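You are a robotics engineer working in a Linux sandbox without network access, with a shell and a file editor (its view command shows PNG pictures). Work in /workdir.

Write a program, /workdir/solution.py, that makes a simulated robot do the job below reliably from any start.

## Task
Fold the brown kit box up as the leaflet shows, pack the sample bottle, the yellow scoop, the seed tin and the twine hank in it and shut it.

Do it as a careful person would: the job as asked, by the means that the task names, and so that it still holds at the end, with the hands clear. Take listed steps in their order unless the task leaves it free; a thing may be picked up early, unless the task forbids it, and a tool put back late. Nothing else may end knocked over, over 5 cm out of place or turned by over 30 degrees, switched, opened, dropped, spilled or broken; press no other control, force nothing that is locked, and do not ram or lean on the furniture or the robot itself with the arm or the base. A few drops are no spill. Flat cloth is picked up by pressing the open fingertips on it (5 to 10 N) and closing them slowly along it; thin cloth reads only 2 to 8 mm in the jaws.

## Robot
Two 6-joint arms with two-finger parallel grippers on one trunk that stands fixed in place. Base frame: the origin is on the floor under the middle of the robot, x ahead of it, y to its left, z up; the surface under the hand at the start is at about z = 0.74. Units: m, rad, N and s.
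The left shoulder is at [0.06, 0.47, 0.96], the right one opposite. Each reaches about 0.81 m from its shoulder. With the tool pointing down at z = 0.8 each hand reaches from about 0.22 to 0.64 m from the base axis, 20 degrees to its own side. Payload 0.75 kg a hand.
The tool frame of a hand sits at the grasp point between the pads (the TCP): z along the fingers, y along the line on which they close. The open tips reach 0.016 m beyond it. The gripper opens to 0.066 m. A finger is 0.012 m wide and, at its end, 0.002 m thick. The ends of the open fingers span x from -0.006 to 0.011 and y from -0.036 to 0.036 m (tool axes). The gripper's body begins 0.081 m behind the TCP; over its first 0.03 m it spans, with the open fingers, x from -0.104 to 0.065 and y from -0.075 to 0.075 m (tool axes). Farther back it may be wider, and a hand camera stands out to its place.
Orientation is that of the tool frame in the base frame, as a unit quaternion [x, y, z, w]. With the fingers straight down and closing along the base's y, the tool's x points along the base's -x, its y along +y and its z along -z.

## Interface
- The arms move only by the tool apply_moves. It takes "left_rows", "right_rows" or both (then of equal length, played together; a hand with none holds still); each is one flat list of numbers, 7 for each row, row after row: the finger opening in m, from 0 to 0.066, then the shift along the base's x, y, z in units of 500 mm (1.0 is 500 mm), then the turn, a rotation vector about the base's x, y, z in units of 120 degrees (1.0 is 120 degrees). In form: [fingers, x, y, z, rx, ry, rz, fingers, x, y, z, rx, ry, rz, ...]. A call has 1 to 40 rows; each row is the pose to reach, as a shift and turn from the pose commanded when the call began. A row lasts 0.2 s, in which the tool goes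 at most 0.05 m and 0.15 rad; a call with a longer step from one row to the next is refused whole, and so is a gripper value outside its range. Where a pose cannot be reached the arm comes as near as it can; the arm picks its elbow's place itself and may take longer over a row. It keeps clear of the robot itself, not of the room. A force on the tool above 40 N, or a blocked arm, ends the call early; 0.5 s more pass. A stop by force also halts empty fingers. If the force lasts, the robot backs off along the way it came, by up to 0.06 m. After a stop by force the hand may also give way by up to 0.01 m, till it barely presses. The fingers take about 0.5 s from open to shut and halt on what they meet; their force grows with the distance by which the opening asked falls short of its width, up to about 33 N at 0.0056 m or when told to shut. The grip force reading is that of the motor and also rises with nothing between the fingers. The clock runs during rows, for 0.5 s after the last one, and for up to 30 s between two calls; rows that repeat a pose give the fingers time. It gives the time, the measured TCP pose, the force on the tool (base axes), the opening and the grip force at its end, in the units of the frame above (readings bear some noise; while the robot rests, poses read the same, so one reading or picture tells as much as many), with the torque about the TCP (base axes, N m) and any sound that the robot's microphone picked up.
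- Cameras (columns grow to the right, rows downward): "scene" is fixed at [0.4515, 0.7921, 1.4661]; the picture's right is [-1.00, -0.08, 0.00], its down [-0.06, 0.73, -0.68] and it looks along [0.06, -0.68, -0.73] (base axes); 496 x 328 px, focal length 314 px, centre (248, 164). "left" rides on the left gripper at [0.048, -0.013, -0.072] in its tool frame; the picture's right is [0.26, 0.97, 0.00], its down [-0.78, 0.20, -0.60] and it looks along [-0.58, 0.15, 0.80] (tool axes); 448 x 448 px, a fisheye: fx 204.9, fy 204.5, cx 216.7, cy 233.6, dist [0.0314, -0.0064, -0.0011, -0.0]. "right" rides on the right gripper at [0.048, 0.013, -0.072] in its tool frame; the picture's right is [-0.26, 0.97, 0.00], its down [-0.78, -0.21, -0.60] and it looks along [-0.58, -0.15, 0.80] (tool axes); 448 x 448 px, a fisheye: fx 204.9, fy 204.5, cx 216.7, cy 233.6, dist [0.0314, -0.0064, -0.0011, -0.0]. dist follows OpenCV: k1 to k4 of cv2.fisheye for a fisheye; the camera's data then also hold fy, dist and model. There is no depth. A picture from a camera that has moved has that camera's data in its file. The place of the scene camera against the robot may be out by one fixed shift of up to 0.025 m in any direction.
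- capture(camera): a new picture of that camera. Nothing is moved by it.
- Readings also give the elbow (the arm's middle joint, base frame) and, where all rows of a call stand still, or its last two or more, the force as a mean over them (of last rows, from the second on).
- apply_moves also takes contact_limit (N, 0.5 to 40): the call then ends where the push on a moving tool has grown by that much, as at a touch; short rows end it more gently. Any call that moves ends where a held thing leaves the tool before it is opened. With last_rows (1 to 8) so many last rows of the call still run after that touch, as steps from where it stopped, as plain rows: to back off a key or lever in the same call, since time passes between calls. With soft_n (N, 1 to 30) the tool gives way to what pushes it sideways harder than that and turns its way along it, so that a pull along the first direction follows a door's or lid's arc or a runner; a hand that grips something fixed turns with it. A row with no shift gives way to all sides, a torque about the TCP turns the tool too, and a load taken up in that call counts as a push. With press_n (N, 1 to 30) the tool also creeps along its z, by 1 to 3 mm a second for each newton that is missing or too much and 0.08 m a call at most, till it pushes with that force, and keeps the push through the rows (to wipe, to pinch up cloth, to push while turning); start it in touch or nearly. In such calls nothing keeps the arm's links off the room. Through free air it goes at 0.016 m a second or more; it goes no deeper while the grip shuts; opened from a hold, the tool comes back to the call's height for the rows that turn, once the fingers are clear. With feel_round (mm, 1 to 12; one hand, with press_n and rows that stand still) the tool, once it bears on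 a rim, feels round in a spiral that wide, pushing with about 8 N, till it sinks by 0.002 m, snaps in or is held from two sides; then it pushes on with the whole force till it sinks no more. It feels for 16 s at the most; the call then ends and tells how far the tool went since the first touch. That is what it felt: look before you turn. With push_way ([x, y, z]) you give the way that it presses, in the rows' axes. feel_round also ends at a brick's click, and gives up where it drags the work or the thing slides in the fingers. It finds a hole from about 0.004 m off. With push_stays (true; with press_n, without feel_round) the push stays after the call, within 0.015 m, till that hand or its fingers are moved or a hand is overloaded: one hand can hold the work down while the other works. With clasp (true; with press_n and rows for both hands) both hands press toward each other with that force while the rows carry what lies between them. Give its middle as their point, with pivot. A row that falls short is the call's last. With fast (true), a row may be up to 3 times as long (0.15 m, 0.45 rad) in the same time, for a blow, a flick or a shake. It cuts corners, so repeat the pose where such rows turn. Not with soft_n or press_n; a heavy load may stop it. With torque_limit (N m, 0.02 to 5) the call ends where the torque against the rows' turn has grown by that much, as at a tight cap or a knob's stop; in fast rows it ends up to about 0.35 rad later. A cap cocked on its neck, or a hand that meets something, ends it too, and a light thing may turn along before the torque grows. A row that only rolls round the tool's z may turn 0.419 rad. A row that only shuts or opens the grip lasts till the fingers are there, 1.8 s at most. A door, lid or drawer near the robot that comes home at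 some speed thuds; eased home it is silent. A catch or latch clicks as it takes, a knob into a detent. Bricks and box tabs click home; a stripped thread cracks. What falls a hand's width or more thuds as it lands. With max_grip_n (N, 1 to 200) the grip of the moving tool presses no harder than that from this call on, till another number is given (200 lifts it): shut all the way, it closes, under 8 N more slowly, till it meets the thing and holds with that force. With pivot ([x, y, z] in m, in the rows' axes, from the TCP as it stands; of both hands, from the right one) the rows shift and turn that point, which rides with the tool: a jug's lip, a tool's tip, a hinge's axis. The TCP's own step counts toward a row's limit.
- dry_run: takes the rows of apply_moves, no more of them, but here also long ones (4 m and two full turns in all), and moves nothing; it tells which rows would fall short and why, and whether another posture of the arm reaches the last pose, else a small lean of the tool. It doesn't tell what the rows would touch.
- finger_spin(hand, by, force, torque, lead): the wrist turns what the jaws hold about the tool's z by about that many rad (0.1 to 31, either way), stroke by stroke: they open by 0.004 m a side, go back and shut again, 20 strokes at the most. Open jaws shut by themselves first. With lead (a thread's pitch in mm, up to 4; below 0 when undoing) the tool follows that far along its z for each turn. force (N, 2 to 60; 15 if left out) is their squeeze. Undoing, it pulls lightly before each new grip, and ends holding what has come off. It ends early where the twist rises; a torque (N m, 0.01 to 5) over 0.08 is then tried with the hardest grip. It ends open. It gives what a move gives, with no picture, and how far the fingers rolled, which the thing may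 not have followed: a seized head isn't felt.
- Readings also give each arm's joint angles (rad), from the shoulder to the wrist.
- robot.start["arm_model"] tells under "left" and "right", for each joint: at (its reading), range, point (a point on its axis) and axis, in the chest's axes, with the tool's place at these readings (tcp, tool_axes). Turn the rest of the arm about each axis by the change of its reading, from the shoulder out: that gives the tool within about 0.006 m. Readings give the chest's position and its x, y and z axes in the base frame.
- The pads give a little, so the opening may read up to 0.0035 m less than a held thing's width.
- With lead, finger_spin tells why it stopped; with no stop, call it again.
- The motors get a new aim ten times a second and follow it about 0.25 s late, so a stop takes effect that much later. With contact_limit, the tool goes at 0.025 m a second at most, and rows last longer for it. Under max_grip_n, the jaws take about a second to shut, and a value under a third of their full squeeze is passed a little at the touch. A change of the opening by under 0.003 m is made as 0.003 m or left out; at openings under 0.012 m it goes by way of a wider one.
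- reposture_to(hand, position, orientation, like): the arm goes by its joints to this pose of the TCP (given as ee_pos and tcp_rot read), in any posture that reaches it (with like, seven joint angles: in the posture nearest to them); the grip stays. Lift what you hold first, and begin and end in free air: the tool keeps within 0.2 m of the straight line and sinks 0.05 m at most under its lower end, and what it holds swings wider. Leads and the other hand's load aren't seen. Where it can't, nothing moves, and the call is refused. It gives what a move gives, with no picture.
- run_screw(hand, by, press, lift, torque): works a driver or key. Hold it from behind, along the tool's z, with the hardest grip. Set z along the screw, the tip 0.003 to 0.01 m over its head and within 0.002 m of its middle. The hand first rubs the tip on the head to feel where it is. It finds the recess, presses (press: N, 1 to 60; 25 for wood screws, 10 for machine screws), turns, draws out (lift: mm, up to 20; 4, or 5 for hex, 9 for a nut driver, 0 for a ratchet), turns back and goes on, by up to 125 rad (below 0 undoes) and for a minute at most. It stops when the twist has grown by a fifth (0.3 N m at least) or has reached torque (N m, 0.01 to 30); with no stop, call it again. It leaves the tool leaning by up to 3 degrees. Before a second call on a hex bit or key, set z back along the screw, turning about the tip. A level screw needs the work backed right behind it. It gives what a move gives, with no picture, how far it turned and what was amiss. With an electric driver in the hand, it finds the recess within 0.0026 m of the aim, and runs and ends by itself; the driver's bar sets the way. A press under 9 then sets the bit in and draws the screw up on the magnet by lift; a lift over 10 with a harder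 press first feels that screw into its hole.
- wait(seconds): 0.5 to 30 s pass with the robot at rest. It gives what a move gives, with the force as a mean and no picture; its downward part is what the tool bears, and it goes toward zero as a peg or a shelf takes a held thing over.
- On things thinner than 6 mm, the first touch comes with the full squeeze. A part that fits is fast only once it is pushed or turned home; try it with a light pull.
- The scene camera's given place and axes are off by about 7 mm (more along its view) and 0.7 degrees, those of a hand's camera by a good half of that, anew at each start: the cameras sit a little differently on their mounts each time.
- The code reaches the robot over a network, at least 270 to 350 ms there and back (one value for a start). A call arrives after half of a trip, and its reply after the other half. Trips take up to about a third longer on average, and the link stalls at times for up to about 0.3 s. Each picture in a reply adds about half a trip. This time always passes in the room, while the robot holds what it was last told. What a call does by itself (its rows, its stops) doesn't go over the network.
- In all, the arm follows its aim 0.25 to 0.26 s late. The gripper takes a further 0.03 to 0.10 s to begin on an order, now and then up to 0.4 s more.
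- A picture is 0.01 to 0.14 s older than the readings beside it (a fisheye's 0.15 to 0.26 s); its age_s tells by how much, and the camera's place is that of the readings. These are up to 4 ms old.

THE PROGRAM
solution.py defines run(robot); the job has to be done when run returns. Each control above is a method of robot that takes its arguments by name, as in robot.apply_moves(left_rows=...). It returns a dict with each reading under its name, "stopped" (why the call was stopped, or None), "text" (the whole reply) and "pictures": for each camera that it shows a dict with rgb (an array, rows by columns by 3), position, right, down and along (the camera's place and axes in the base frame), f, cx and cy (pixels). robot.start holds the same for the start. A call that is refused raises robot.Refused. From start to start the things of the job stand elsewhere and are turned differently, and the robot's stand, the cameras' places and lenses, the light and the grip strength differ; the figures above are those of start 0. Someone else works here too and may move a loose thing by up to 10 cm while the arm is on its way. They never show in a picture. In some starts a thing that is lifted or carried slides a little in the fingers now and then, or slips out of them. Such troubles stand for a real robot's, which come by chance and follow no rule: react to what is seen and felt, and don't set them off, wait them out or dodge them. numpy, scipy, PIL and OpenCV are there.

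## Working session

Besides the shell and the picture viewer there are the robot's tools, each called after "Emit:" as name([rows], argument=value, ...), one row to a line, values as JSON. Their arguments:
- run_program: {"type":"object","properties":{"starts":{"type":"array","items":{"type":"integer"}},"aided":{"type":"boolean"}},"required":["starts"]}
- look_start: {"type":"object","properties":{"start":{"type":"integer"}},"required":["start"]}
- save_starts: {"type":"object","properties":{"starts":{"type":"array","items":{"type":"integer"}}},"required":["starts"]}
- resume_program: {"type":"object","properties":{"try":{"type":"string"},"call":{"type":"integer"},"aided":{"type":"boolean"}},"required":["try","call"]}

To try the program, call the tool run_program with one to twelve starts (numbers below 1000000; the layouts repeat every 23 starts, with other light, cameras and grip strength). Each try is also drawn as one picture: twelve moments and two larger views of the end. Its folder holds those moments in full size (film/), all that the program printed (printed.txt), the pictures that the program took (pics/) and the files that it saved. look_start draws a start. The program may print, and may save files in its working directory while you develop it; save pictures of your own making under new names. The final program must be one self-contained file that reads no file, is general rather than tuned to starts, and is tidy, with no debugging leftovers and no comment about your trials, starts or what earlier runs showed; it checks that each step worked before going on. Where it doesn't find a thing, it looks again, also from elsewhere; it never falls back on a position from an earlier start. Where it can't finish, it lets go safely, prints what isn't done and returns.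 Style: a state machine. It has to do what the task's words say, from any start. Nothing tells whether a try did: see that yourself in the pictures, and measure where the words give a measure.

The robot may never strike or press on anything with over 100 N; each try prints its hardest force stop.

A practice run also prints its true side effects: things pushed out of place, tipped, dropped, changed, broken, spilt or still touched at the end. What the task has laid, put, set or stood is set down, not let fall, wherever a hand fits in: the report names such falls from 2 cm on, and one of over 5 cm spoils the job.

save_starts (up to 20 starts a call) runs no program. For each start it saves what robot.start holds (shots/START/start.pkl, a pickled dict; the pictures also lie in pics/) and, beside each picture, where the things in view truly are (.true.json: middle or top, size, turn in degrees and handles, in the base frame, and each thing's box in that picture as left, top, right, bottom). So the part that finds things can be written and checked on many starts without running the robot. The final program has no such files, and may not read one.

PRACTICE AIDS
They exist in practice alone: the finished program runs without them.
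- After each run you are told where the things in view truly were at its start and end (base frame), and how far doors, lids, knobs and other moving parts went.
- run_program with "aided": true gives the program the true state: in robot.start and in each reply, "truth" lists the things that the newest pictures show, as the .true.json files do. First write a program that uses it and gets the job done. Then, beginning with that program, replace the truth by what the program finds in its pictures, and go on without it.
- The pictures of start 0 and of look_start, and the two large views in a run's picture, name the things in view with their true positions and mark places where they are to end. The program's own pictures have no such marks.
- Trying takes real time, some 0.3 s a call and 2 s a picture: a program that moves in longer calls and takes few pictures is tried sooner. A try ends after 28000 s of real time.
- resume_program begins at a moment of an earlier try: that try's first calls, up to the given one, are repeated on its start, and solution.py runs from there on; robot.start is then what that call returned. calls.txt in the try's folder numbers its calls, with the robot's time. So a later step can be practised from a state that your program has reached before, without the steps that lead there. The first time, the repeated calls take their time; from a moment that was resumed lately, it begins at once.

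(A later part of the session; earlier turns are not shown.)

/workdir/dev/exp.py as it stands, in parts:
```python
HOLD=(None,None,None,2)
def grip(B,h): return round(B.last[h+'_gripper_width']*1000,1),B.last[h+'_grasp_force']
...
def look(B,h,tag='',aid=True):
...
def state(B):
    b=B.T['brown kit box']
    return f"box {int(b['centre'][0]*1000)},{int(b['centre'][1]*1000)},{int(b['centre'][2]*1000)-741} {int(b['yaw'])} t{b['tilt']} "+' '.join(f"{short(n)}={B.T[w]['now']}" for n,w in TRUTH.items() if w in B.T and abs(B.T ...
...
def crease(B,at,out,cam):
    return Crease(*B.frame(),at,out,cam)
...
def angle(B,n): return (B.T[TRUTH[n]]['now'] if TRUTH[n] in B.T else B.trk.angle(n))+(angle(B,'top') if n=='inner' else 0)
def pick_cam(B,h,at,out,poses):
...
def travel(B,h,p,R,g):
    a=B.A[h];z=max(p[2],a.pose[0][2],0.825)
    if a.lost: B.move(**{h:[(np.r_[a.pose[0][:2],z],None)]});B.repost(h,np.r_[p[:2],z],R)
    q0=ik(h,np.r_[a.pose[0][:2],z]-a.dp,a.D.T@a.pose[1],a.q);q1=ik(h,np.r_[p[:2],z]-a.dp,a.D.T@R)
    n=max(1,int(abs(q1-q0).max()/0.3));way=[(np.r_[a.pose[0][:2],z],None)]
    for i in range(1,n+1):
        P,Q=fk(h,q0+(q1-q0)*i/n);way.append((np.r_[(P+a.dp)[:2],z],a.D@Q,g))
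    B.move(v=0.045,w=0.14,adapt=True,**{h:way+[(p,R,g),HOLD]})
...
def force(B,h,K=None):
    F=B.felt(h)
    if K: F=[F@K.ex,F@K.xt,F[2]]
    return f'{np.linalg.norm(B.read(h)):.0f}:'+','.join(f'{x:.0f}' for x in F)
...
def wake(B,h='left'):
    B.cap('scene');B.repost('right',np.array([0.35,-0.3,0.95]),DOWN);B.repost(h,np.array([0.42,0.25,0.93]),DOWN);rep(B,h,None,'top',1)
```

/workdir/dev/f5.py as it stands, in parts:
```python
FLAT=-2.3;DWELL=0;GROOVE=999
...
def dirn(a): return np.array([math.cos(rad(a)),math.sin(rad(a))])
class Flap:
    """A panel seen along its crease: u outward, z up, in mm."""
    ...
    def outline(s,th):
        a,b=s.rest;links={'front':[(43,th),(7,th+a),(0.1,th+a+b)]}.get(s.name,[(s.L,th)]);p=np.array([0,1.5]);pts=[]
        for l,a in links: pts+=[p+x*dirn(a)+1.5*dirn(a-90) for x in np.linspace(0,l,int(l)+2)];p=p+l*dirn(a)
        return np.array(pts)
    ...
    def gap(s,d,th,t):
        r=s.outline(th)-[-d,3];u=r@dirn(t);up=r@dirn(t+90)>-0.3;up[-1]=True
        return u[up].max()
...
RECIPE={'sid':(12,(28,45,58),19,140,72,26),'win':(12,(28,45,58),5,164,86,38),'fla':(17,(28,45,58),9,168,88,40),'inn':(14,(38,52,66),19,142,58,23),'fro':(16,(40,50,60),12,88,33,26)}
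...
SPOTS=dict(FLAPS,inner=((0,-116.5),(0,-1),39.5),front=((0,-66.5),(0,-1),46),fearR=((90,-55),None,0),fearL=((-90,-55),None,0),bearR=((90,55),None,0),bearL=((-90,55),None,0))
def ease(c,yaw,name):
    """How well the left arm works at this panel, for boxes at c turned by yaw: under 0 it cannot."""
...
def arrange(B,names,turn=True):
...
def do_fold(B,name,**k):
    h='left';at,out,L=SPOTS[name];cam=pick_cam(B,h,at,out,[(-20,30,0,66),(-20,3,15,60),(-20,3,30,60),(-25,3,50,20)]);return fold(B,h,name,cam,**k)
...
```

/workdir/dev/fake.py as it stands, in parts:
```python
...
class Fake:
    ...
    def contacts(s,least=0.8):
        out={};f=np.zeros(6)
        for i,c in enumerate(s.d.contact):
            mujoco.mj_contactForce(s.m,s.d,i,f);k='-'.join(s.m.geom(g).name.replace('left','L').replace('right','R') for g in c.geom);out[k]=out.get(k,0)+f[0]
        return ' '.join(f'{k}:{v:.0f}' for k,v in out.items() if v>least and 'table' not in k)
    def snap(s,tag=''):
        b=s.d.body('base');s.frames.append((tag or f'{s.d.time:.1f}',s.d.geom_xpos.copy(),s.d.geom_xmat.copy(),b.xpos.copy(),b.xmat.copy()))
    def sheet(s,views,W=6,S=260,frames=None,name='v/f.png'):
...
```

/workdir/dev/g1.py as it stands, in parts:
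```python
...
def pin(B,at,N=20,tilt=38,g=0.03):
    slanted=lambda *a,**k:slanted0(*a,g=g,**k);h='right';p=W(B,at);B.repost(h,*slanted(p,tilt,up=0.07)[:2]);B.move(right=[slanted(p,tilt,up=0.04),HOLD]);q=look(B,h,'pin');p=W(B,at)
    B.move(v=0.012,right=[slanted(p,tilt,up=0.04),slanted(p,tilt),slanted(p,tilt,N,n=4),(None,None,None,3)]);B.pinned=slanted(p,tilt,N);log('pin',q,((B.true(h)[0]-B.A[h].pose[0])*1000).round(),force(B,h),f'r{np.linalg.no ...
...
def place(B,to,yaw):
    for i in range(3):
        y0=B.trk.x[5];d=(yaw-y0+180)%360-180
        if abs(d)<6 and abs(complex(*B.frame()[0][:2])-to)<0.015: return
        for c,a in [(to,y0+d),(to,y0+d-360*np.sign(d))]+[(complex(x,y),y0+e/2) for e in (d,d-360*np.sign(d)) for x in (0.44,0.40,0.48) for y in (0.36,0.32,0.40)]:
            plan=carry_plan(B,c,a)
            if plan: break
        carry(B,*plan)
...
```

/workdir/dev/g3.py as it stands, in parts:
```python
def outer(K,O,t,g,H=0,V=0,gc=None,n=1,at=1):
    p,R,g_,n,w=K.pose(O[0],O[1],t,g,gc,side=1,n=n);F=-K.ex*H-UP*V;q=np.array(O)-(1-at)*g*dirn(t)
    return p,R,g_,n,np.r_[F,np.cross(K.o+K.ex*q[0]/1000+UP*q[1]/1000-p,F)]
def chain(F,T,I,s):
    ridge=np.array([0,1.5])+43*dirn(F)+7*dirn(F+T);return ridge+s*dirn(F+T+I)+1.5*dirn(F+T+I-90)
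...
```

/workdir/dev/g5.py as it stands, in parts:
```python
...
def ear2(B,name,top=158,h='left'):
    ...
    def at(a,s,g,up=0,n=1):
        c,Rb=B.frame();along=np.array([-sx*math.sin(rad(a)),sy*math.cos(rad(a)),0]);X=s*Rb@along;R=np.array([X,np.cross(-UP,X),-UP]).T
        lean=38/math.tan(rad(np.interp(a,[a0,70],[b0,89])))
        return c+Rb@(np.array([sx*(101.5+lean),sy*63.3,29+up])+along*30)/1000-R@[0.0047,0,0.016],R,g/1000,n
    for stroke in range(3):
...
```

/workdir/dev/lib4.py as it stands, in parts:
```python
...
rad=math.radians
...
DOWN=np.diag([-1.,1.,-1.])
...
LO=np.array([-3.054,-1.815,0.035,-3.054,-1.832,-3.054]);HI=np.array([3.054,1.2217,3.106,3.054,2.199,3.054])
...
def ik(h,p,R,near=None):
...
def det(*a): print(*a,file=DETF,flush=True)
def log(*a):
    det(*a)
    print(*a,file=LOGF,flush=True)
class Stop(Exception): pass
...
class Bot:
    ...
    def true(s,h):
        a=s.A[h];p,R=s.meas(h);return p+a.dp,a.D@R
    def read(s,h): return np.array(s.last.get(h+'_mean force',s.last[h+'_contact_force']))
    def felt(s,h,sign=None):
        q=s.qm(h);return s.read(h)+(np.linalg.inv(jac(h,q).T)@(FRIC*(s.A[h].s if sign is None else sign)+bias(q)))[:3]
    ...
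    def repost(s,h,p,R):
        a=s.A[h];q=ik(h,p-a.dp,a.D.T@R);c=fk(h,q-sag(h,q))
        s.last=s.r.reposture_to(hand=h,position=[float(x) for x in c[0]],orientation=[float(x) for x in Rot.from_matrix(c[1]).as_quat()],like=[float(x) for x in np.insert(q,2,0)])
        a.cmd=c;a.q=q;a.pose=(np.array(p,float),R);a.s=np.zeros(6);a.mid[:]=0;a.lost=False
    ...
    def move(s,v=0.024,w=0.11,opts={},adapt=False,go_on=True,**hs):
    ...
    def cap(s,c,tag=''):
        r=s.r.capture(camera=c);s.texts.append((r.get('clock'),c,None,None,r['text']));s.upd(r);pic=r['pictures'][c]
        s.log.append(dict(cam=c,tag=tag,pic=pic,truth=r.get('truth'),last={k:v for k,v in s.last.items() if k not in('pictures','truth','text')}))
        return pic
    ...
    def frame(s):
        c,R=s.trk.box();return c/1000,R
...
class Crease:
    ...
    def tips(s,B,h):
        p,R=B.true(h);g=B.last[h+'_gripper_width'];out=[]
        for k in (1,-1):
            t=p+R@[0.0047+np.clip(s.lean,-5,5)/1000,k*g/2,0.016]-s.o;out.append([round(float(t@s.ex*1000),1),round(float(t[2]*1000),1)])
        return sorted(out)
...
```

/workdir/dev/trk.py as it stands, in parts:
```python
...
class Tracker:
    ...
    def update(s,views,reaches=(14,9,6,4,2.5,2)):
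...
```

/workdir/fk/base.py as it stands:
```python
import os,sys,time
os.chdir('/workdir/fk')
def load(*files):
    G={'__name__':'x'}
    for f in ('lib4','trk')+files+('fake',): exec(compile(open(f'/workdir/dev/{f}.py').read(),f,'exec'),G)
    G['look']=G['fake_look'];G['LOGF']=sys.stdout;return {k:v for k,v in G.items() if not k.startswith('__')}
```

```bash
cd /workdir
cat > dev/h4.py <<'EOF'
def roll2(B,h='left',Z=12,OUT=8,G=27):
    at,out,_=SPOTS['front'];cam=pick_cam(B,h,at,out,[(-10,75,0,60),(-25,45,-60,40),(-8,14,0,10)]);K=crease(B,at,out,cam);F=angle(B,'front');T0=angle(B,'top');I0=angle(B,'inner')-T0
    x=max(43*math.cos(rad(F))+2,chain(F,T0,I0,0)[0],chain(F,T0,I0,39.5)[0]);travel(B,h,*outer(K,(x+8,95),0,66)[:3]);look(B,h,'roll');K=crease(B,at,out,cam);B.said={};log('roll',state(B));H,V=7,2.5
    def go(tag,way,**k):
        ok=B.move(**k,**{h:way});rep(B,h,K,f'{tag} H{H:.0f} V{V:.0f}')
        if not ok: raise Stop(tag)
    def fix(tag,O,t,g,at=1,gc=None,n=1,most=4):
        nonlocal H,V
        H+=np.clip(0.45*(87-angle(B,'front')),-3,3);m=K.tips(B,h)[1];V+=np.clip(0.6*(m[1]-O[1]),-most,most);go(tag,[outer(K,O,t,g,H,V,gc,at=at,n=n)]);return m[1]-O[1]
    zf=43*math.sin(rad(F))-7
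    B.move(**{h:[outer(K,(x+8,zf),0,66)]})
    go('up',[outer(K,(zf/math.tan(rad(F))+3,zf),0,66,1,0),outer(K,(3,37),0,66,H,V,n=8)],v=0.008);fix(' ',(3,37),0,66)
    go('tilt',[outer(K,(3,38),-60,66,H,V)]);fix(' ',(3,38),-60,66)
    go('over',[outer(K,(3,38),-60,38,H,V,n=3)]);H-=1;V+=4
    go('flat',[outer(K,(3,37),-35,38,H,V-2),outer(K,(2.2,36),-16,39,H,V,at=.5)],v=0.008);fix(' ',(2.2,36),-16,39,.5);H-=2;V+=2
    go('half',[outer(K,(2.2,30),-3,35,H,V,at=.3),outer(K,(2.2,21),1,G+2,H,V,at=.2,n=3)],v=0.008);fix(' ',(2.2,21),1,G+2,.2)
    go('down',[outer(K,(2.2,Z),2,G,H,V,at=.3,n=3)])
    for i in range(3):
        if abs(K.tips(B,h)[1][1]-Z)<1.5: break
        fix(' ',(2.2,Z),2,G,.3)
    z=K.tips(B,h)[1][1];H=0;V=2
    go('shut',[outer(K,(2.2,z),2,G,2,V+2,at=.3,n=2),outer(K,(2.2,z),2,18,-OUT/2,V,13,at=.3,n=3),outer(K,(2.2,z),-2,10,-OUT,V,0,at=0,n=4),HOLD],opts=dict(max_grip_n=200))
    return K
def seat2(B,K,h='left',Vs=(8,20,32),H=8):
    u,z=K.tips(B,h)[0];Xs=np.sign(B.A[h].pose[1][:,0]@K.xt)
    def pose(sx,psi,phi,lam,g,H=0,V=0,dz=0,du=0,n=1,Hh=0):
        w=sx*K.xt;c,s=dirn(psi);jh=c*K.ex+s*w;nn=s*K.ex-c*w;c,s=dirn(phi);j=c*jh+s*UP;Z0=s*jh-c*UP;c,s=dirn(lam);Z=c*Z0+s*nn;Xn=c*nn-s*Z0
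        X=-sx*Xs*Xn;R=np.array([X,np.cross(Z,X),Z]).T;low=K.o+((u+du)*K.ex+(z+dz)*UP-5.1*w)/1000;high=low+(g*j-5.1*Xn)/1000
        p=high-j*g/2000-R@[0.0047,0,0.016];F1=(H+Hh)*K.ex;F2=-V*UP-Hh*K.ex
        return p,R,g/1000,n,np.r_[F1+F2,np.cross(low-p,F1)+np.cross(high-p,F2)]
    hi=math.degrees(math.asin((58-z)/66));swing=[(0,0,0),(0,20,0),(10,hi-3,2),(30,hi,7),(50,hi,12),(66,hi,16),(76,hi,19)];best=None
    for sx in (1,-1):
        q=B.A[h].q;qs=[]
        for a in swing+[(84,30,19)]:
            q=ik(h,*pose(sx,*a,66)[:2],q)
            if q is None: break
            qs.append(q)
        else:
            qs=np.array(qs);m=min((HI-qs).min(),(qs-LO).min(),qs[:,4].min()-0.2);det('seat',sx,m,qs[-1])
            if best is None or m>best[0]: best=(m,sx)
    sx=best[1];lo=math.degrees(math.asin((49-z)/66))
    def go(tag,way,**k):
        ok=B.move(**k,**{h:way});rep(B,h,K,tag)
        if not ok: raise Stop(tag)
    psi=76
    try:
        go('open',[pose(sx,0,0,0,9,H,1,n=2),pose(sx,0,0,0,66,H,1,n=8),HOLD],opts=dict(max_grip_n=200))
        go('yaw',[pose(sx,*a,66,H,1) for a in swing[1:]]+[HOLD])
        psi-=np.clip((-3.5-K.tips(B,h)[1][0])/0.9,-12,12);go('aim',[pose(sx,psi,hi,19,66,H,1),HOLD])
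        for V in Vs: go(f'V{V}',[pose(sx,psi,lo,19,66,H,V,dz=-V/12,n=3,Hh=V/6),HOLD])
    except Stop: pass
    go('off',[pose(sx,psi,lo+2,19,66,2,0,n=4),pose(sx,psi,hi,19,66,0,0,du=-25,n=3),HOLD]);go('up',[pose(sx,psi,20,0,66,du=-25,dz=60),HOLD])
EOF
cat > fk/t14.py <<'EOF'
from base import *
globals().update(load('exp','f5','g1','g3','g4','g5','g6','g7','h4'));G=do_fold.__globals__;G['DETF']=open('det.txt','w')
A=eval('dict('+(sys.argv[1] if len(sys.argv)>1 else '')+')');o=A.pop('o',{});o2=A.pop('o2',{});sets={'side':87,'fear':87,'bear':-15,'front':42};k=A.pop('k');sets.update({'top':51} if k>0.9 else {'top':2,'inner':49});sets.update(A.pop('sets',{}))
R=Fake(sets=sets,k={'top':k**-.5,'inner':k**.5},**A);B=Bot(R);B.said={};rep0=rep
def rep(B,h,K,tag,cal=False):
    if os.environ.get('Q') and str(tag)[:2] not in('sh','V8','V2','V3','do'): B.cap(h)
    else: rep0(B,h,K,tag,cal)
    R.snap(str(tag))
    if os.environ.get('C'): print('     ',R.contacts(1.5))
G['rep']=rep;B.cap('scene');B.repost('left',np.array([0.45,0.36,0.92]),DOWN);look(B,'left');pin(B,(0,250,3),N=13)
K=roll2(B,**o)
if not R.clicked: seat2(B,K,**o2)
print('peak',{n:round(R.peak[IDX[n]-1]) for n in('top','inner')},'clicked',R.clicked)
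R.sheet([((0,-75,45),0,0,130)],W=7,S=200)
EOF
cat > fk/g.sh <<'EOF'
cut -c1-170 | sed 's/ s[i][RL]=[0-9.]*//g; s/ [fb]e[RL]=[-0-9.]*//g; s/ box [0-9,]* [0-9]*//;s/ bac=[-0-9.]*//;s/ lid=[-0-9.]*//' | grep -v '^pin\|^roll'
EOF
cd fk; (python t14.py "k=1.35" > a.txt 2>&1 &) ; python t14.py "k=.75" > b.txt 2>&1; sleep 2; for f in a b; do cat $f.txt | bash g.sh | grep -v '^  H'; done
```

```text
up H7 V2 [[-63.0, 36.8], [3.0, 36.8]] 17:7,-0,2 g 66.0 0.0 t0 fro=86.7 
tilt H7 V2 [[-28.7, 94.2], [4.4, 37.1]] 12:8,-0,2 g 66.0 0.0 t1 fro=82.9 
over H9 V2 [[-18.4, 70.6], [0.7, 37.3]] 13:8,0,2 g 38.4 1.2 t1 fro=88.5 
flat H8 V6 [[-36.9, 45.1], [0.1, 34.4]] 19:7,-0,4 g 38.5 1.7 t0 fro=90.4 top=86.3 inn=5.7 
half H4 V7 [[-30.8, 28.3], [0.1, 28.8]] 21:2,5,15 g 30.9 6.2 t0 top=95.7 inn=31.4 
down H3 V11 [[-27.5, 15.2], [0.1, 16.2]] 19:1,2,14 g 27.6 5.2 t0 top=95.8 inn=52.6 
shut H0 V2 [[-17.5, 13.7], [1.3, 12.9]] 11:-10,-1,2 g 18.8 30.0 t0 fro=87.7 top=87.1 inn=77.1 
open [[-19.1, 13.8], [46.9, 13.7]] 10:-9,-0,1 g 66.0 0.0 t0 fro=88.0 top=92.3 inn=68.1 
yaw [[-22.1, 13.9], [-10.3, 58.0]] 10:-8,1,2 g 65.9 0.0 t0 top=92.1 inn=68.3 
aim [[-21.3, 14.1], [-3.5, 58.3]] 10:-8,-1,2 g 66.0 0.0 t0  
V8 [[-21.7, 12.9], [-2.5, 47.3]] 11:-8,0,8 g 65.8 0.0 t0 top=92.2 
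V20 [[-21.9, 11.8], [-3.3, 45.9]] 22:-8,2,20 g 66.0 0.0 t0 top=92.7 inn=67.5 
V32 [[-22.2, 11.3], [-4.4, 45.1]] 34:-9,2,33 g 66.0 0.1 t0 top=93.9 inn=65.9 
off [[-47.3, 12.4], [-29.3, 56.7]] 15:-0,-0,-0 g 66.0 0.0 t0 fro=45.0 top=53.0 inn=40.9 
up [[-47.1, 74.4], [-24.4, 96.9]] 16:0,0,0 g 66.0 0.0 t0 fro=45.2 top=52.7 inn=40.4 
peak {'top': 96, 'inner': 78} clicked False
up H7 V2 [[-63.2, 37.2], [2.8, 37.3]] 17:7,-1,2 g 66.0 0.0 t0 fro=87.2 top=2.5 
tilt H7 V3 [[-28.5, 93.9], [4.7, 36.8]] 12:8,-1,2 g 66.0 0.0 t1 fro=82.4 top=2.1 
over H9 V2 [[-18.5, 70.6], [0.6, 37.2]] 13:8,-0,2 g 38.4 1.2 t1 fro=88.6 
flat H8 V6 [[-37.3, 45.3], [0.0, 34.5]] 19:7,-1,4 g 38.9 2.9 t0 fro=90.4 top=11.4 inn=90.4 
half H4 V7 [[-29.6, 23.6], [0.4, 24.1]] 16:3,2,10 g 30.0 3.3 t0 fro=89.3 top=12.1 inn=126.1 
down H3 V9 [[-28.7, 11.2], [1.7, 12.2]] 14:2,0,9 g 30.4 14.6 t0 fro=87.2 top=7.3 inn=127.6 
shut H0 V2 [[-1.5, 6.6], [5.7, 6.4]] 6:-4,-2,-3 g 7.2 23.8 t1 fro=90.8 top=36.4 inn=142.4 fla=2.3 
open [[-5.6, 3.4], [60.4, 3.0]] 11:-10,0,-1 g 66.0 0.0 t1 fro=90.4 top=34.4 inn=132.8 
yaw [[12.6, 8.0], [19.7, 59.3]] 6:-0,2,1 g 66.0 0.0 t0 fro=47.8 top=18.4 inn=85.5 
aim [[10.7, 59.4], [11.9, 8.4]] 8:-1,3,1 g 66.0 0.0 t0 fro=48.6 top=18.5 inn=85.7 
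V8 [[10.1, 47.9], [11.0, 5.7]] 9:-1,-2,7 g 65.9 0.0 t0 fro=39.7 top=20.6 inn=100.8 
V20 [[7.7, 45.3], [11.1, 5.6]] 18:-2,1,18 g 63.8 0.0 t0 fro=45.8 top=18.1 inn=84.4 
V32 [[6.4, 43.7], [11.5, 5.5]] 31:-3,3,31 g 62.6 0.0 t0 fro=46.1 top=17.8 inn=84.0 
off [[-28.9, 8.7], [-28.5, 59.8]] 19:1,-1,2 g 66.0 0.0 t0 fro=46.3 top=17.5 inn=83.2 
up [[-31.5, 67.2], [-29.4, 89.7]] 16:0,0,0 g 66.0 0.0 t0 fro=46.5 top=17.3 inn=82.9 
peak {'top': 41, 'inner': 150} clicked False
```

```bash
cd /workdir/fk; t(){ echo "== $1"; Q=1 C=$2 python t14.py "$1" 2>&1 | bash g.sh | grep -A${2:-0} '^shut\|^peak' | grep -v '^--'; }; (t "k=1.35,o=dict(Z=5),o2=dict(Vs=())" 1 > a.txt;  t "k=1.35,M=1.0,o=dict(Z=12),o2=dict(Vs=())" 1 >> a.txt) & (t "k=1.35,M=1.0,o=dict(Z=5),o2=dict(Vs=())" 1 > b.txt; t "k=1.0,M=1.3,o=dict(Z=5),o2=dict(Vs=())" 1 >> b.txt); wait; cat a.txt b.txt
```

```text
== k=1.35,o=dict(Z=5),o2=dict(Vs=())
shut H0 V2 [[-11.5, 3.5], [2.5, 3.0]] 10:-8,-1,-0 g 14.0 30.0 t2 fro=88.2 top=74.4 inn=99.0 fla=1.7 
      strip-tab1:15 strip-tab-1:15 front-Lf1:24 inner-fearR:9 inner-fearL:9 inner-Lf-1:33 flap-Rf1:4 flap-Rf-1:4
peak {'top': 96, 'inner': 103} clicked False
== k=1.35,M=1.0,o=dict(Z=12),o2=dict(Vs=())
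shut H0 V2 [[-11.6, 13.1], [1.3, 12.6]] 10:-9,-1,1 g 12.9 30.0 t1 fro=88.6 top=72.5 inn=103.2 
      strip-tab1:14 strip-tab-1:14 front-Lf1:19 inner-fearR:7 inner-fearL:7 inner-Lf-1:31 flap-Rf1:5 flap-Rf-1:5
peak {'top': 95, 'inner': 105} clicked False
== k=1.35,M=1.0,o=dict(Z=5),o2=dict(Vs=())
shut H0 V2 [[-6.5, 3.2], [1.8, 3.0]] 9:-7,-1,1 g 8.3 27.4 t1 fro=89.7 top=90.7 inn=91.1 
      front-Lf1:24 inner-fearR:15 inner-fearL:15 inner-Lf-1:31 flap-Rf1:6 flap-Rf-1:6
peak {'top': 95, 'inner': 107} clicked True
== k=1.0,M=1.3,o=dict(Z=5),o2=dict(Vs=())
shut H0 V2 [[-6.3, 3.3], [1.9, 3.0]] 9:-7,-1,1 g 8.2 27.0 t1 fro=89.1 top=91.0 inn=90.7 
      front-Lf1:24 top-fearL:3 inner-fearR:15 inner-fearL:15 inner-Lf-1:31 flap-Rf1:5 flap-Rf-1:5
peak {'top': 94, 'inner': 107} clicked True
```

```bash
cd /workdir && python - <<'EOF'
s=open('dev/h4.py').read()
a=s.index("    go('half'");b=s.index("def seat2")
s=s[:a]+'''    go('half',[outer(K,(2.2,32),-6,35,H,V,at=.3),outer(K,(2.2,26),0,29,H,V,at=.2,n=3)],v=0.008);fix(' ',(2.2,26),0,29,.2)
    go('shut',[outer(K,(2.2,21),2,20,H-1,V,17,at=.2,n=3),outer(K,(2.2,Z),3,11,H-2,V-1,0,at=.3,n=4),HOLD],opts=dict(max_grip_n=200))
    if grip(B,h)[0]>13:
        z=K.tips(B,h)[1][1];H=3
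        go('down',[outer(K,(2.2,z),2,G,H,2,at=.3,n=4),outer(K,(2.2,3),2,G,H,12,at=.3,n=4),HOLD])
        go('shut',[outer(K,(2.2,3),3,G,2,5,at=.3,n=2),outer(K,(2.2,3),3,18,-OUT/2,3,13,at=.3,n=3),outer(K,(2.2,3),4,10,-OUT,3,0,at=0,n=4),HOLD])
    return K
'''+s[b:]
s=s.replace("Z=12,OUT=8,G=27","Z=19,OUT=6,G=27")
open('dev/h4.py','w').write(s)
EOF
cd fk; t(){ echo "== $1"; Q=1 C=$2 python t14.py "$1" 2>&1 | bash g.sh | grep -A${2:-0} '^shut\|^peak\|^V\|^down\|STOP' | grep -v '^--'; }; (t "k=1.35"  > a.txt;  t "k=.75" 1 >> a.txt) & (t "k=.87,sets=dict(top=25,inner=28)"  > b.txt; t "k=.75,M=1.0"  >> b.txt); wait; cat a.txt b.txt
```

```text
== k=1.35
shut H3 V11 [[-16.9, 25.6], [0.3, 26.4]] 19:-2,4,18 g 17.2 30.0 t0 fro=89.5 top=94.3 inn=63.5 
down H3 V11 [[-28.9, 2.9], [0.6, 3.8]] 13:2,-1,13 g 29.5 8.4 t0 fro=88.2 top=92.5 inn=56.3 
shut H3 V11 [[-18.3, 3.6], [0.6, 4.8]] 9:-8,-0,5 g 18.9 30.0 t0 fro=90.1 top=76.8 inn=90.1 
V8 [[-6.4, 5.8], [-2.6, 49.8]] 13:-1,-6,7 g 65.9 0.0 t0 fro=40.6 top=61.4 inn=60.4 
V20 [[-6.3, 5.7], [-4.0, 48.5]] 19:-2,-4,19 g 64.9 0.0 t0 fro=41.6 top=62.6 inn=60.9 
V32 [[-6.1, 5.6], [-5.1, 47.3]] 32:-3,-1,32 g 64.0 0.0 t0 fro=42.0 top=63.4 inn=61.4 
peak {'top': 96, 'inner': 101} clicked False
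== k=.75
shut H4 V10 [[-7.6, 13.8], [-0.1, 14.2]] 5:2,-2,4 g 7.6 25.4 t0 fro=91.2 top=37.9 inn=141.0 
      front-fearR:9 front-fearL:9 front-Lf1:13 inner-fearR:18 inner-fearL:18 inner-Lf-1:16 flap-Rf1:6 flap-Rf-1:6
V8 [[-14.8, 15.9], [-2.1, 50.5]] 15:-10,-3,11 g 66.0 0.0 t1 fro=90.3 top=34.0 inn=131.8 fla=1.2 
      front-fearR:2 front-fearL:2 inner-fearR:7 inner-fearL:7 inner-Lf1:10 inner-Lf-1:7 flap-Rf1:6 flap-Rf-1:6
V20 [[-14.0, 15.8], [-2.8, 49.8]] 25:-10,-1,23 g 66.0 0.1 t2 top=35.9 inn=131.0 fla=1.4 
      inner-fearR:7 inner-fearL:7 inner-Lf1:21 inner-Lf-1:6 flap-Rf1:6 flap-Rf-1:6
   STOP top-Lf1:5 inner-fearR:6 inner-fearL:6 inner-Lf1:31 inner-Lf-1:5 flap-Rf1:6 flap-Rf-1:6 [array([-8., -8., 40.])] [ 0.39  0.71  1.59 -0.48  1.32  1.49]
  ! row 3: the force on the tool passed its limit 5
V32 [[-20.1, 16.0], [-8.7, 49.8]] 4:-3,-1,1 g 65.8 0.0 t0 fro=89.0 top=30.9 inn=125.6 
      inner-fearR:3 inner-fearL:3 inner-Lf-1:5 flap-Rf1:6 flap-Rf-1:6
peak {'top': 41, 'inner': 150} clicked False
== k=.87,sets=dict(top=25,inner=28)
shut H3 V10 [[-8.6, 18.1], [-0.1, 18.5]] 9:1,-1,8 g 8.5 27.9 t0 fro=90.4 top=53.6 inn=126.0 
V8 [[-15.1, 19.4], [-2.5, 50.0]] 14:-9,-2,10 g 66.0 0.0 t1 fro=89.3 top=50.5 inn=118.8 
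V20 [[-14.3, 19.3], [-3.2, 49.4]] 25:-10,-1,23 g 66.0 0.1 t1 top=53.0 inn=117.5 
   STOP top-Lf1:25 inner-fearR:6 inner-fearL:6 inner-Lf1:9 inner-Lf-1:7 flap-Rf1:5 flap-Rf-1:6 [array([-8., -8., 39.])] [ 0.38  0.66  1.65 -0.47  1.25  1.51]
V32 [[-21.6, 19.6], [-10.2, 49.3]] 4:-4,-0,1 g 65.8 0.0 t0 fro=87.6 top=47.5 inn=108.6 
peak {'top': 57, 'inner': 127} clicked False
== k=.75,M=1.0
shut H2 V8 [[-7.6, 14.0], [0.4, 14.4]] 4:-0,-2,3 g 8.0 26.2 t0 fro=90.9 top=41.0 inn=138.0 
V8 [[-13.2, 15.9], [-2.4, 50.4]] 14:-9,-3,10 g 66.0 0.0 t1 fro=90.4 top=43.4 inn=129.4 fla=1.1 
V20 [[-12.5, 15.8], [-2.9, 49.9]] 24:-9,-2,23 g 66.0 0.1 t1 fro=90.3 top=46.0 inn=127.8 
   STOP top-Lf1:24 inner-fearR:5 inner-fearL:5 inner-Lf1:12 inner-Lf-1:5 flap-Rf1:5 flap-Rf-1:6 [array([-8., -8., 39.])] [ 0.38  0.72  1.58 -0.46  1.34  1.5 ]
V32 [[-18.4, 15.7], [-8.8, 49.6]] 3:-3,-1,1 g 65.9 0.0 t0 fro=89.5 top=37.5 inn=125.2 
peak {'top': 48, 'inner': 145} clicked False
```

```bash
cd /workdir && for s in 0 3 9; do grep -v '^pin\|^calls' runs/049_start$s/out.txt | head -14 | cut -c1-150 | sed 's/ g [0-9.]* [0-9.]*//'; echo; done
```

```text
sideL psi158 r0.37 0 A>29 11 B>58 28 Z>142 = 75 in 48s
 d41 135 [[-38.7, -0.2], [-21.0, 18.2]] 28:19,-6,14 box 480,248,0 -11 t0 siL=138.7 feL=-9.8 beL=-9.7 
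 150 P12 [[-50.9, 5.8], [-26.5, 16.7]] 13:-1,0,14 box 483,247,0 -10 t0 siL=144.2 feL=-16.9 beL=-17.1 
 157 P17 [[-53.7, 7.6], [-28.1, 15.4]] 23:13,-4,24 box 483,247,0 -10 t0 siL=148.1 feL=-26.8 beL=-27.1 
 168 P21 [[-56.9, 11.2], [-29.8, 14.3]] 39:3,0,42 box 483,247,0 -10 t0 siL=153.5 feL=-42.6 beL=-43.1 
sideL a30 = box 485,247,1 -10 t0 siL=90.2 feL=-26.3 beL=-26.5 in 31s
sideR psi63 r0.48 0 A>9! 7 B>58 26 Z>145 = 77 in 46s
 d43 135 [[-45.5, 5.2], [-26.6, 24.8]] 19:3,-7,18 box 475,304,0 54 t0 siR=138.9 feR=-12.9 beR=-12.9 
 150 P12 [[-55.1, 6.6], [-27.4, 19.2]] 15:6,-3,17 box 468,300,0 54 t0 siR=144.8 feR=-19.2 beR=-19.4 
 157 P17 [[-57.6, 7.9], [-28.2, 17.2]] 27:4,12,27 box 468,300,0 54 t0 siR=148.8 feR=-28.3 beR=-28.5 
  ! row 4 (left hand): the force on the tool passed its limit a 6
 168 P21 [[-53.1, 11.3], [-24.7, 18.0]] 5:1,-3,4 box 468,300,0 54 t0 siR=144.9 feR=-25.6 beR=-25.9 
sideR a32 = box 469,299,1 54 t0 siR=86.7 feR=-12.4 beR=-12.7 in 24s
box 441,346,1 156 t0  199.6

  ! row 3 (left hand): the force on the tool passed its limit a 3
sideL psi118 r0.35 0 A>26 6 B>21! 21 Z>135 = 73 in 59s
 d40 135 [[-38.2, 6.7], [-21.0, 24.5]] 21:4,-3,20 box 436,240,0 -74 t0 siL=137.0 feL=-6.5 beL=-6.5 
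 150 P12 [[-51.0, 5.6], [-24.6, 17.3]] 13:3,-2,15 box 437,230,0 -74 t0 siL=139.6 feL=-10.4 beL=-10.4 
 157 P17 [[-53.8, 6.5], [-25.8, 15.1]] 23:2,-2,26 box 437,230,0 -74 t0 siL=145.2 feL=-18.6 beL=-18.9 
 168 P21 [[-55.2, 9.2], [-26.1, 12.6]] 38:11,10,39 box 437,230,0 -74 t0 siL=149.6 feL=-30.5 beL=-30.9 
sideL a30 = box 438,232,1 -74 t0 siL=87.8 feL=-14.3 beL=-14.6 in 31s
sideR psi60 r0.39 0 A>29 12 B>44! 18 B>55 19 Z>136 = 74 in 64s
 d46 135 [[-44.3, -1.5], [-24.2, 19.3]] 17:4,5,13 box 389,355,0 -100 t0 siR=134.8 feR=-2.2 beR=-2.2 siL=87.3 
 150 P12 [[-60.7, 0.5], [-32.3, 13.4]] 8:3,-2,8 box 391,370,0 -100 t0 siR=133.1 feR=-1.4 beR=-1.3 
 157 P17 [[-63.4, 1.2], [-32.6, 11.0]] 13:3,-4,15 box 391,372,0 -101 t0 siR=136.2 feR=-3.6 beR=-3.6 
 168 P21 [[-62.5, 4.3], [-30.0, 8.3]] 26:5,0,28 box 391,372,0 -101 t0 siR=140.4 feR=-8.2 beR=-8.4 
sideR a34 = box 394,377,1 -102 t0 siR=80.7 in 28s
box 436,344,1 157 t0  222.0

sideR psi150 r0.36 0 A>29 8 B>60 22 Z>143 = 76 in 49s
 d42 135 [[-39.2, 0.5], [-21.0, 19.5]] 15:-4,-3,15 box 496,311,0 -178 t0 siR=134.7 feR=-5.8 beR=-5.8 
 150 P12 [[-52.2, 2.2], [-25.8, 13.9]] 13:-5,-3,9 box 505,312,0 -178 t0 siR=137.8 feR=-8.3 beR=-8.3 
 157 P17 [[-54.9, 4.1], [-26.9, 12.7]] 18:-2,-3,20 box 505,312,0 -178 t0 siR=143.4 feR=-14.9 beR=-15.2 
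 168 P21 [[-57.4, 8.5], [-28.0, 11.9]] 32:12,6,34 box 505,312,0 -178 t0 siR=147.2 feR=-24.1 beR=-24.4 
sideR a31 = box 515,310,1 -179 t0 siR=85.8 feR=-9.5 beR=-9.6 in 26s
sideL psi64 r0.49 0 A>30 12 B>62 22 Z>142 = 76 in 50s
 d43 135 [[-45.6, 4.3], [-26.5, 24.0]] 18:2,-7,17 box 495,341,0 86 t0 siR=85.6 siL=137.7 feL=-9.0 beL=-9.0 
 150 P12 [[-54.5, 6.3], [-26.8, 18.9]] 15:4,0,18 box 492,349,0 86 t0 siL=141.6 feL=-15.6 beL=-15.6 
 157 P17 [[-57.0, 7.1], [-27.3, 16.7]] 27:4,8,29 box 492,349,0 86 t0 siL=147.2 feL=-24.0 beL=-24.3 
  ! row 6 (left hand): the force on the tool passed its limit a 6
 168 P21 [[-52.5, 12.4], [-23.5, 16.7]] 7:3,-4,5 box 492,349,0 86 t0 siL=145.1 feL=-26.1 beL=-26.4 
sideL a32 = box 494,352,1 86 t0 siL=86.6 feL=-12.0 beL=-12.2 in 26s
box 445,345,1 156 t0  210.1
```

```bash
cd /workdir && cat > dev/h5.py <<'EOF'
RECIPE['inn']=(14,(38,52,66),19,104,44,23)
def flatten(B,name,h='left',N=12):
    S=Flap(B,name);at,out=S.at,S.out;cam=pick_cam(B,h,at,out,[(-40,30,0,66),(-40,3,30,50),(-42,3,50,30)]);K=crease(B,at,out,cam);th0=angle(B,name);t0=B.last['clock']
    D=min(63.3-S.outline(th0)[:,0].max(),47);travel(B,h,*K.pose(-D,58,FLAT,66)[:3]);look(B,h,'hover');K=crease(B,at,out,cam)
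    B.move(v=0.012,**{h:[K.pose(-D,3,FLAT,66),K.pose(-D,3,FLAT,66,N=N,n=2),HOLD]});look(B,h,'down');K=crease(B,at,out,cam);tp=K.tips(B,h);d=-tp[0][0];K.o=K.o+[0,0,(tp[0][1]-3)/1000]
    up=[]
    for th in np.linspace(th0-3,135,12):
        t=min(FLAT+(th-th0+3)*0.9,46);G=S.gap(d,th,t);up.append((t,G,th))
    B.move(**{h:[K.pose(-d,3,t,G,G-2.5*min(1,(th-th0+3)/40),N=N,T=np.interp(th,[th0,135],[1,3])) for t,G,th in up]+[HOLD]});look(B,h,'135');K=crease(B,at,out,cam);tp=K.tips(B,h);line=f'{name} d{d:.0f} {angle(B,name):.0f}'
    G0=up[-1][1];g=G0-2.5;th1=angle(B,name);O1=np.array(tp[1]);a=(O1-[0,1.5])@dirn(th1)
    def press(th,P,n=1):
        return outer(K,O1+a*(dirn(th)-dirn(th1)),np.interp(th,[135,148],[42,22]),g,0.12*P,P,n=n)
    P=16;th=th1
    for i in range(4):
        ok=B.move(w=0.09,**{h:[press(th+4,P,4),HOLD]});V=B.felt(h)[2];B.cap(h,'press');th=angle(B,name);line+=f' P{P:.0f}:{V:.0f}>{th:.0f}';det(K.tips(B,h),force(B,h,K),state(B))
        if not ok or th>149 or V>30: break
        P+=min(10,33-V)
    B.move(w=0.09,**{h:[press(th-2,12,3),press(138,7,2),K.pose(-d,3,46,G0,g,N=8,T=2,n=2)]+[K.pose(-d,3,t,G,G-1,N=8,T=1) for t,G,th in up[::-1] if th>80]+[K.pose(-d,4,5,62,n=2),K.pose(-d,60,0,62),HOLD]});look(B,h,'free')
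    log(line,f'a{a:.0f} = {angle(B,name):.0f}',f'in {B.last["clock"]-t0:.0f}s')
def tray(B):
    h='left';wake(B);c,Rb=B.frame();sides=sorted(('sideR','sideL'),key=lambda n:-max(ease(complex(x,c[1]),B.trk.x[5],n)-abs(x-c[0])*3 for x in np.arange(0.35,0.5,0.01)))
    for i,n in enumerate(sides):
        arrange(B,[n],i>0)
        if not do_fold(B,n): return
        flatten(B,n)
    place(B,0.44+0.345j,156);p=pin(B,(0,250,3),N=13);ear2(B,'fearR',163);ear2(B,'fearL',163)
    if do_fold(B,'inner',TT=9,N=13): log(state(B));return do_fold(B,'front',N=13,TT=9)
def job(B):
    if tray(B):
        n=len(B.texts);K=roll2(B)
        if not any('click' in t[-1] for t in B.texts[n:]): seat2(B,K)
        else: p,R=B.true('left');B.move(left=[(p,R,0.03,4),(p+UP*0.06,R),HOLD]);rep(B,'left',None,'free',1)
        B.cap('scene')
EOF
sed -i 's/along\*30)/along*35)/' dev/g5.py
cat > fk/t15.py <<'EOF'
from base import *
globals().update(load('exp','f5','g1','g3','g4','g5','g6','g7','h4','h5'));G=do_fold.__globals__;G['DETF']=open('det.txt','w')
A=eval('dict('+(sys.argv[1] if len(sys.argv)>1 else '')+')');k=A.pop('k',1);what=A.pop('what')
if what=='flat':
    R=Fake(sets={'sideR':75},c=(0.45,0.3),yaw=54,**A);B=Bot(R);B.said={};wake(B);flatten(B,'sideR');print(R.d.qpos[:2])
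else:
    R=Fake(sets={'side':87,'fear':87,'bear':-15},k={'top':k**-.5,'inner':k**.5},**A);B=Bot(R);B.said={};wake(B);pin(B,(0,250,3),N=13)
    do_fold(B,'inner',TT=9,N=13);print(state(B));do_fold(B,'front',N=13,TT=9);print(state(B))
EOF
cd fk; (python t15.py "what='flat'" > a.txt 2>&1; python t15.py "what='f',k=1.3,M=1.0" >> a.txt 2>&1) & python t15.py "what='f',k=.75,M=1.0" > b.txt 2>&1; wait; cat a.txt b.txt | cut -c1-200
```

```text
sideR d46 134 P16:15>136 P26:24>139 P35:32>141 a35 = 80 in 20s
[0.4475 0.2972]
pin (200, 0.9) [-1. -0. -0.] 11:-1,-1,13 r0.65
inner psi68 r0.43 0 A>32 7 B>51 18 B>85 40 Z>102 = 51 in 47s
box 438,348,0 156 t0 top=50.5 siR=87.1 siL=87.1
front psi75 r0.41 2 A>40 19 Z>90 = 48 in 25s
box 437,347,0 156 t0 fro=47.7 top=51.0 feR=91.1 feL=91.1
pin (200, 0.9) [-1. -0. -0.] 11:-1,-1,13 r0.65
inner psi68 r0.43 0 A>35 9 B>62 24 Z>107 = 54 in 38s
box 438,348,0 156 t0 inn=54.5 siR=87.1 siL=87.1
front psi75 r0.41 1 A>44 20 Z>90 = 48 in 27s
box 437,346,0 156 t0 fro=47.5 inn=54.7 feR=90.0 feL=90.0
```

```bash
cd /workdir && sed -i "s/(14,(38,52,66),19,104,44,23)/(14,(38,52,66),16,104,44,23)/" dev/h5.py && bash mk.sh dev/lib4.py dev/trk.py dev/exp.py dev/f5.py dev/g1.py dev/g3.py dev/g5.py dev/h4.py dev/h5.py && cat mk.sh
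```

```text
cat "$@" > /workdir/solution.py
```

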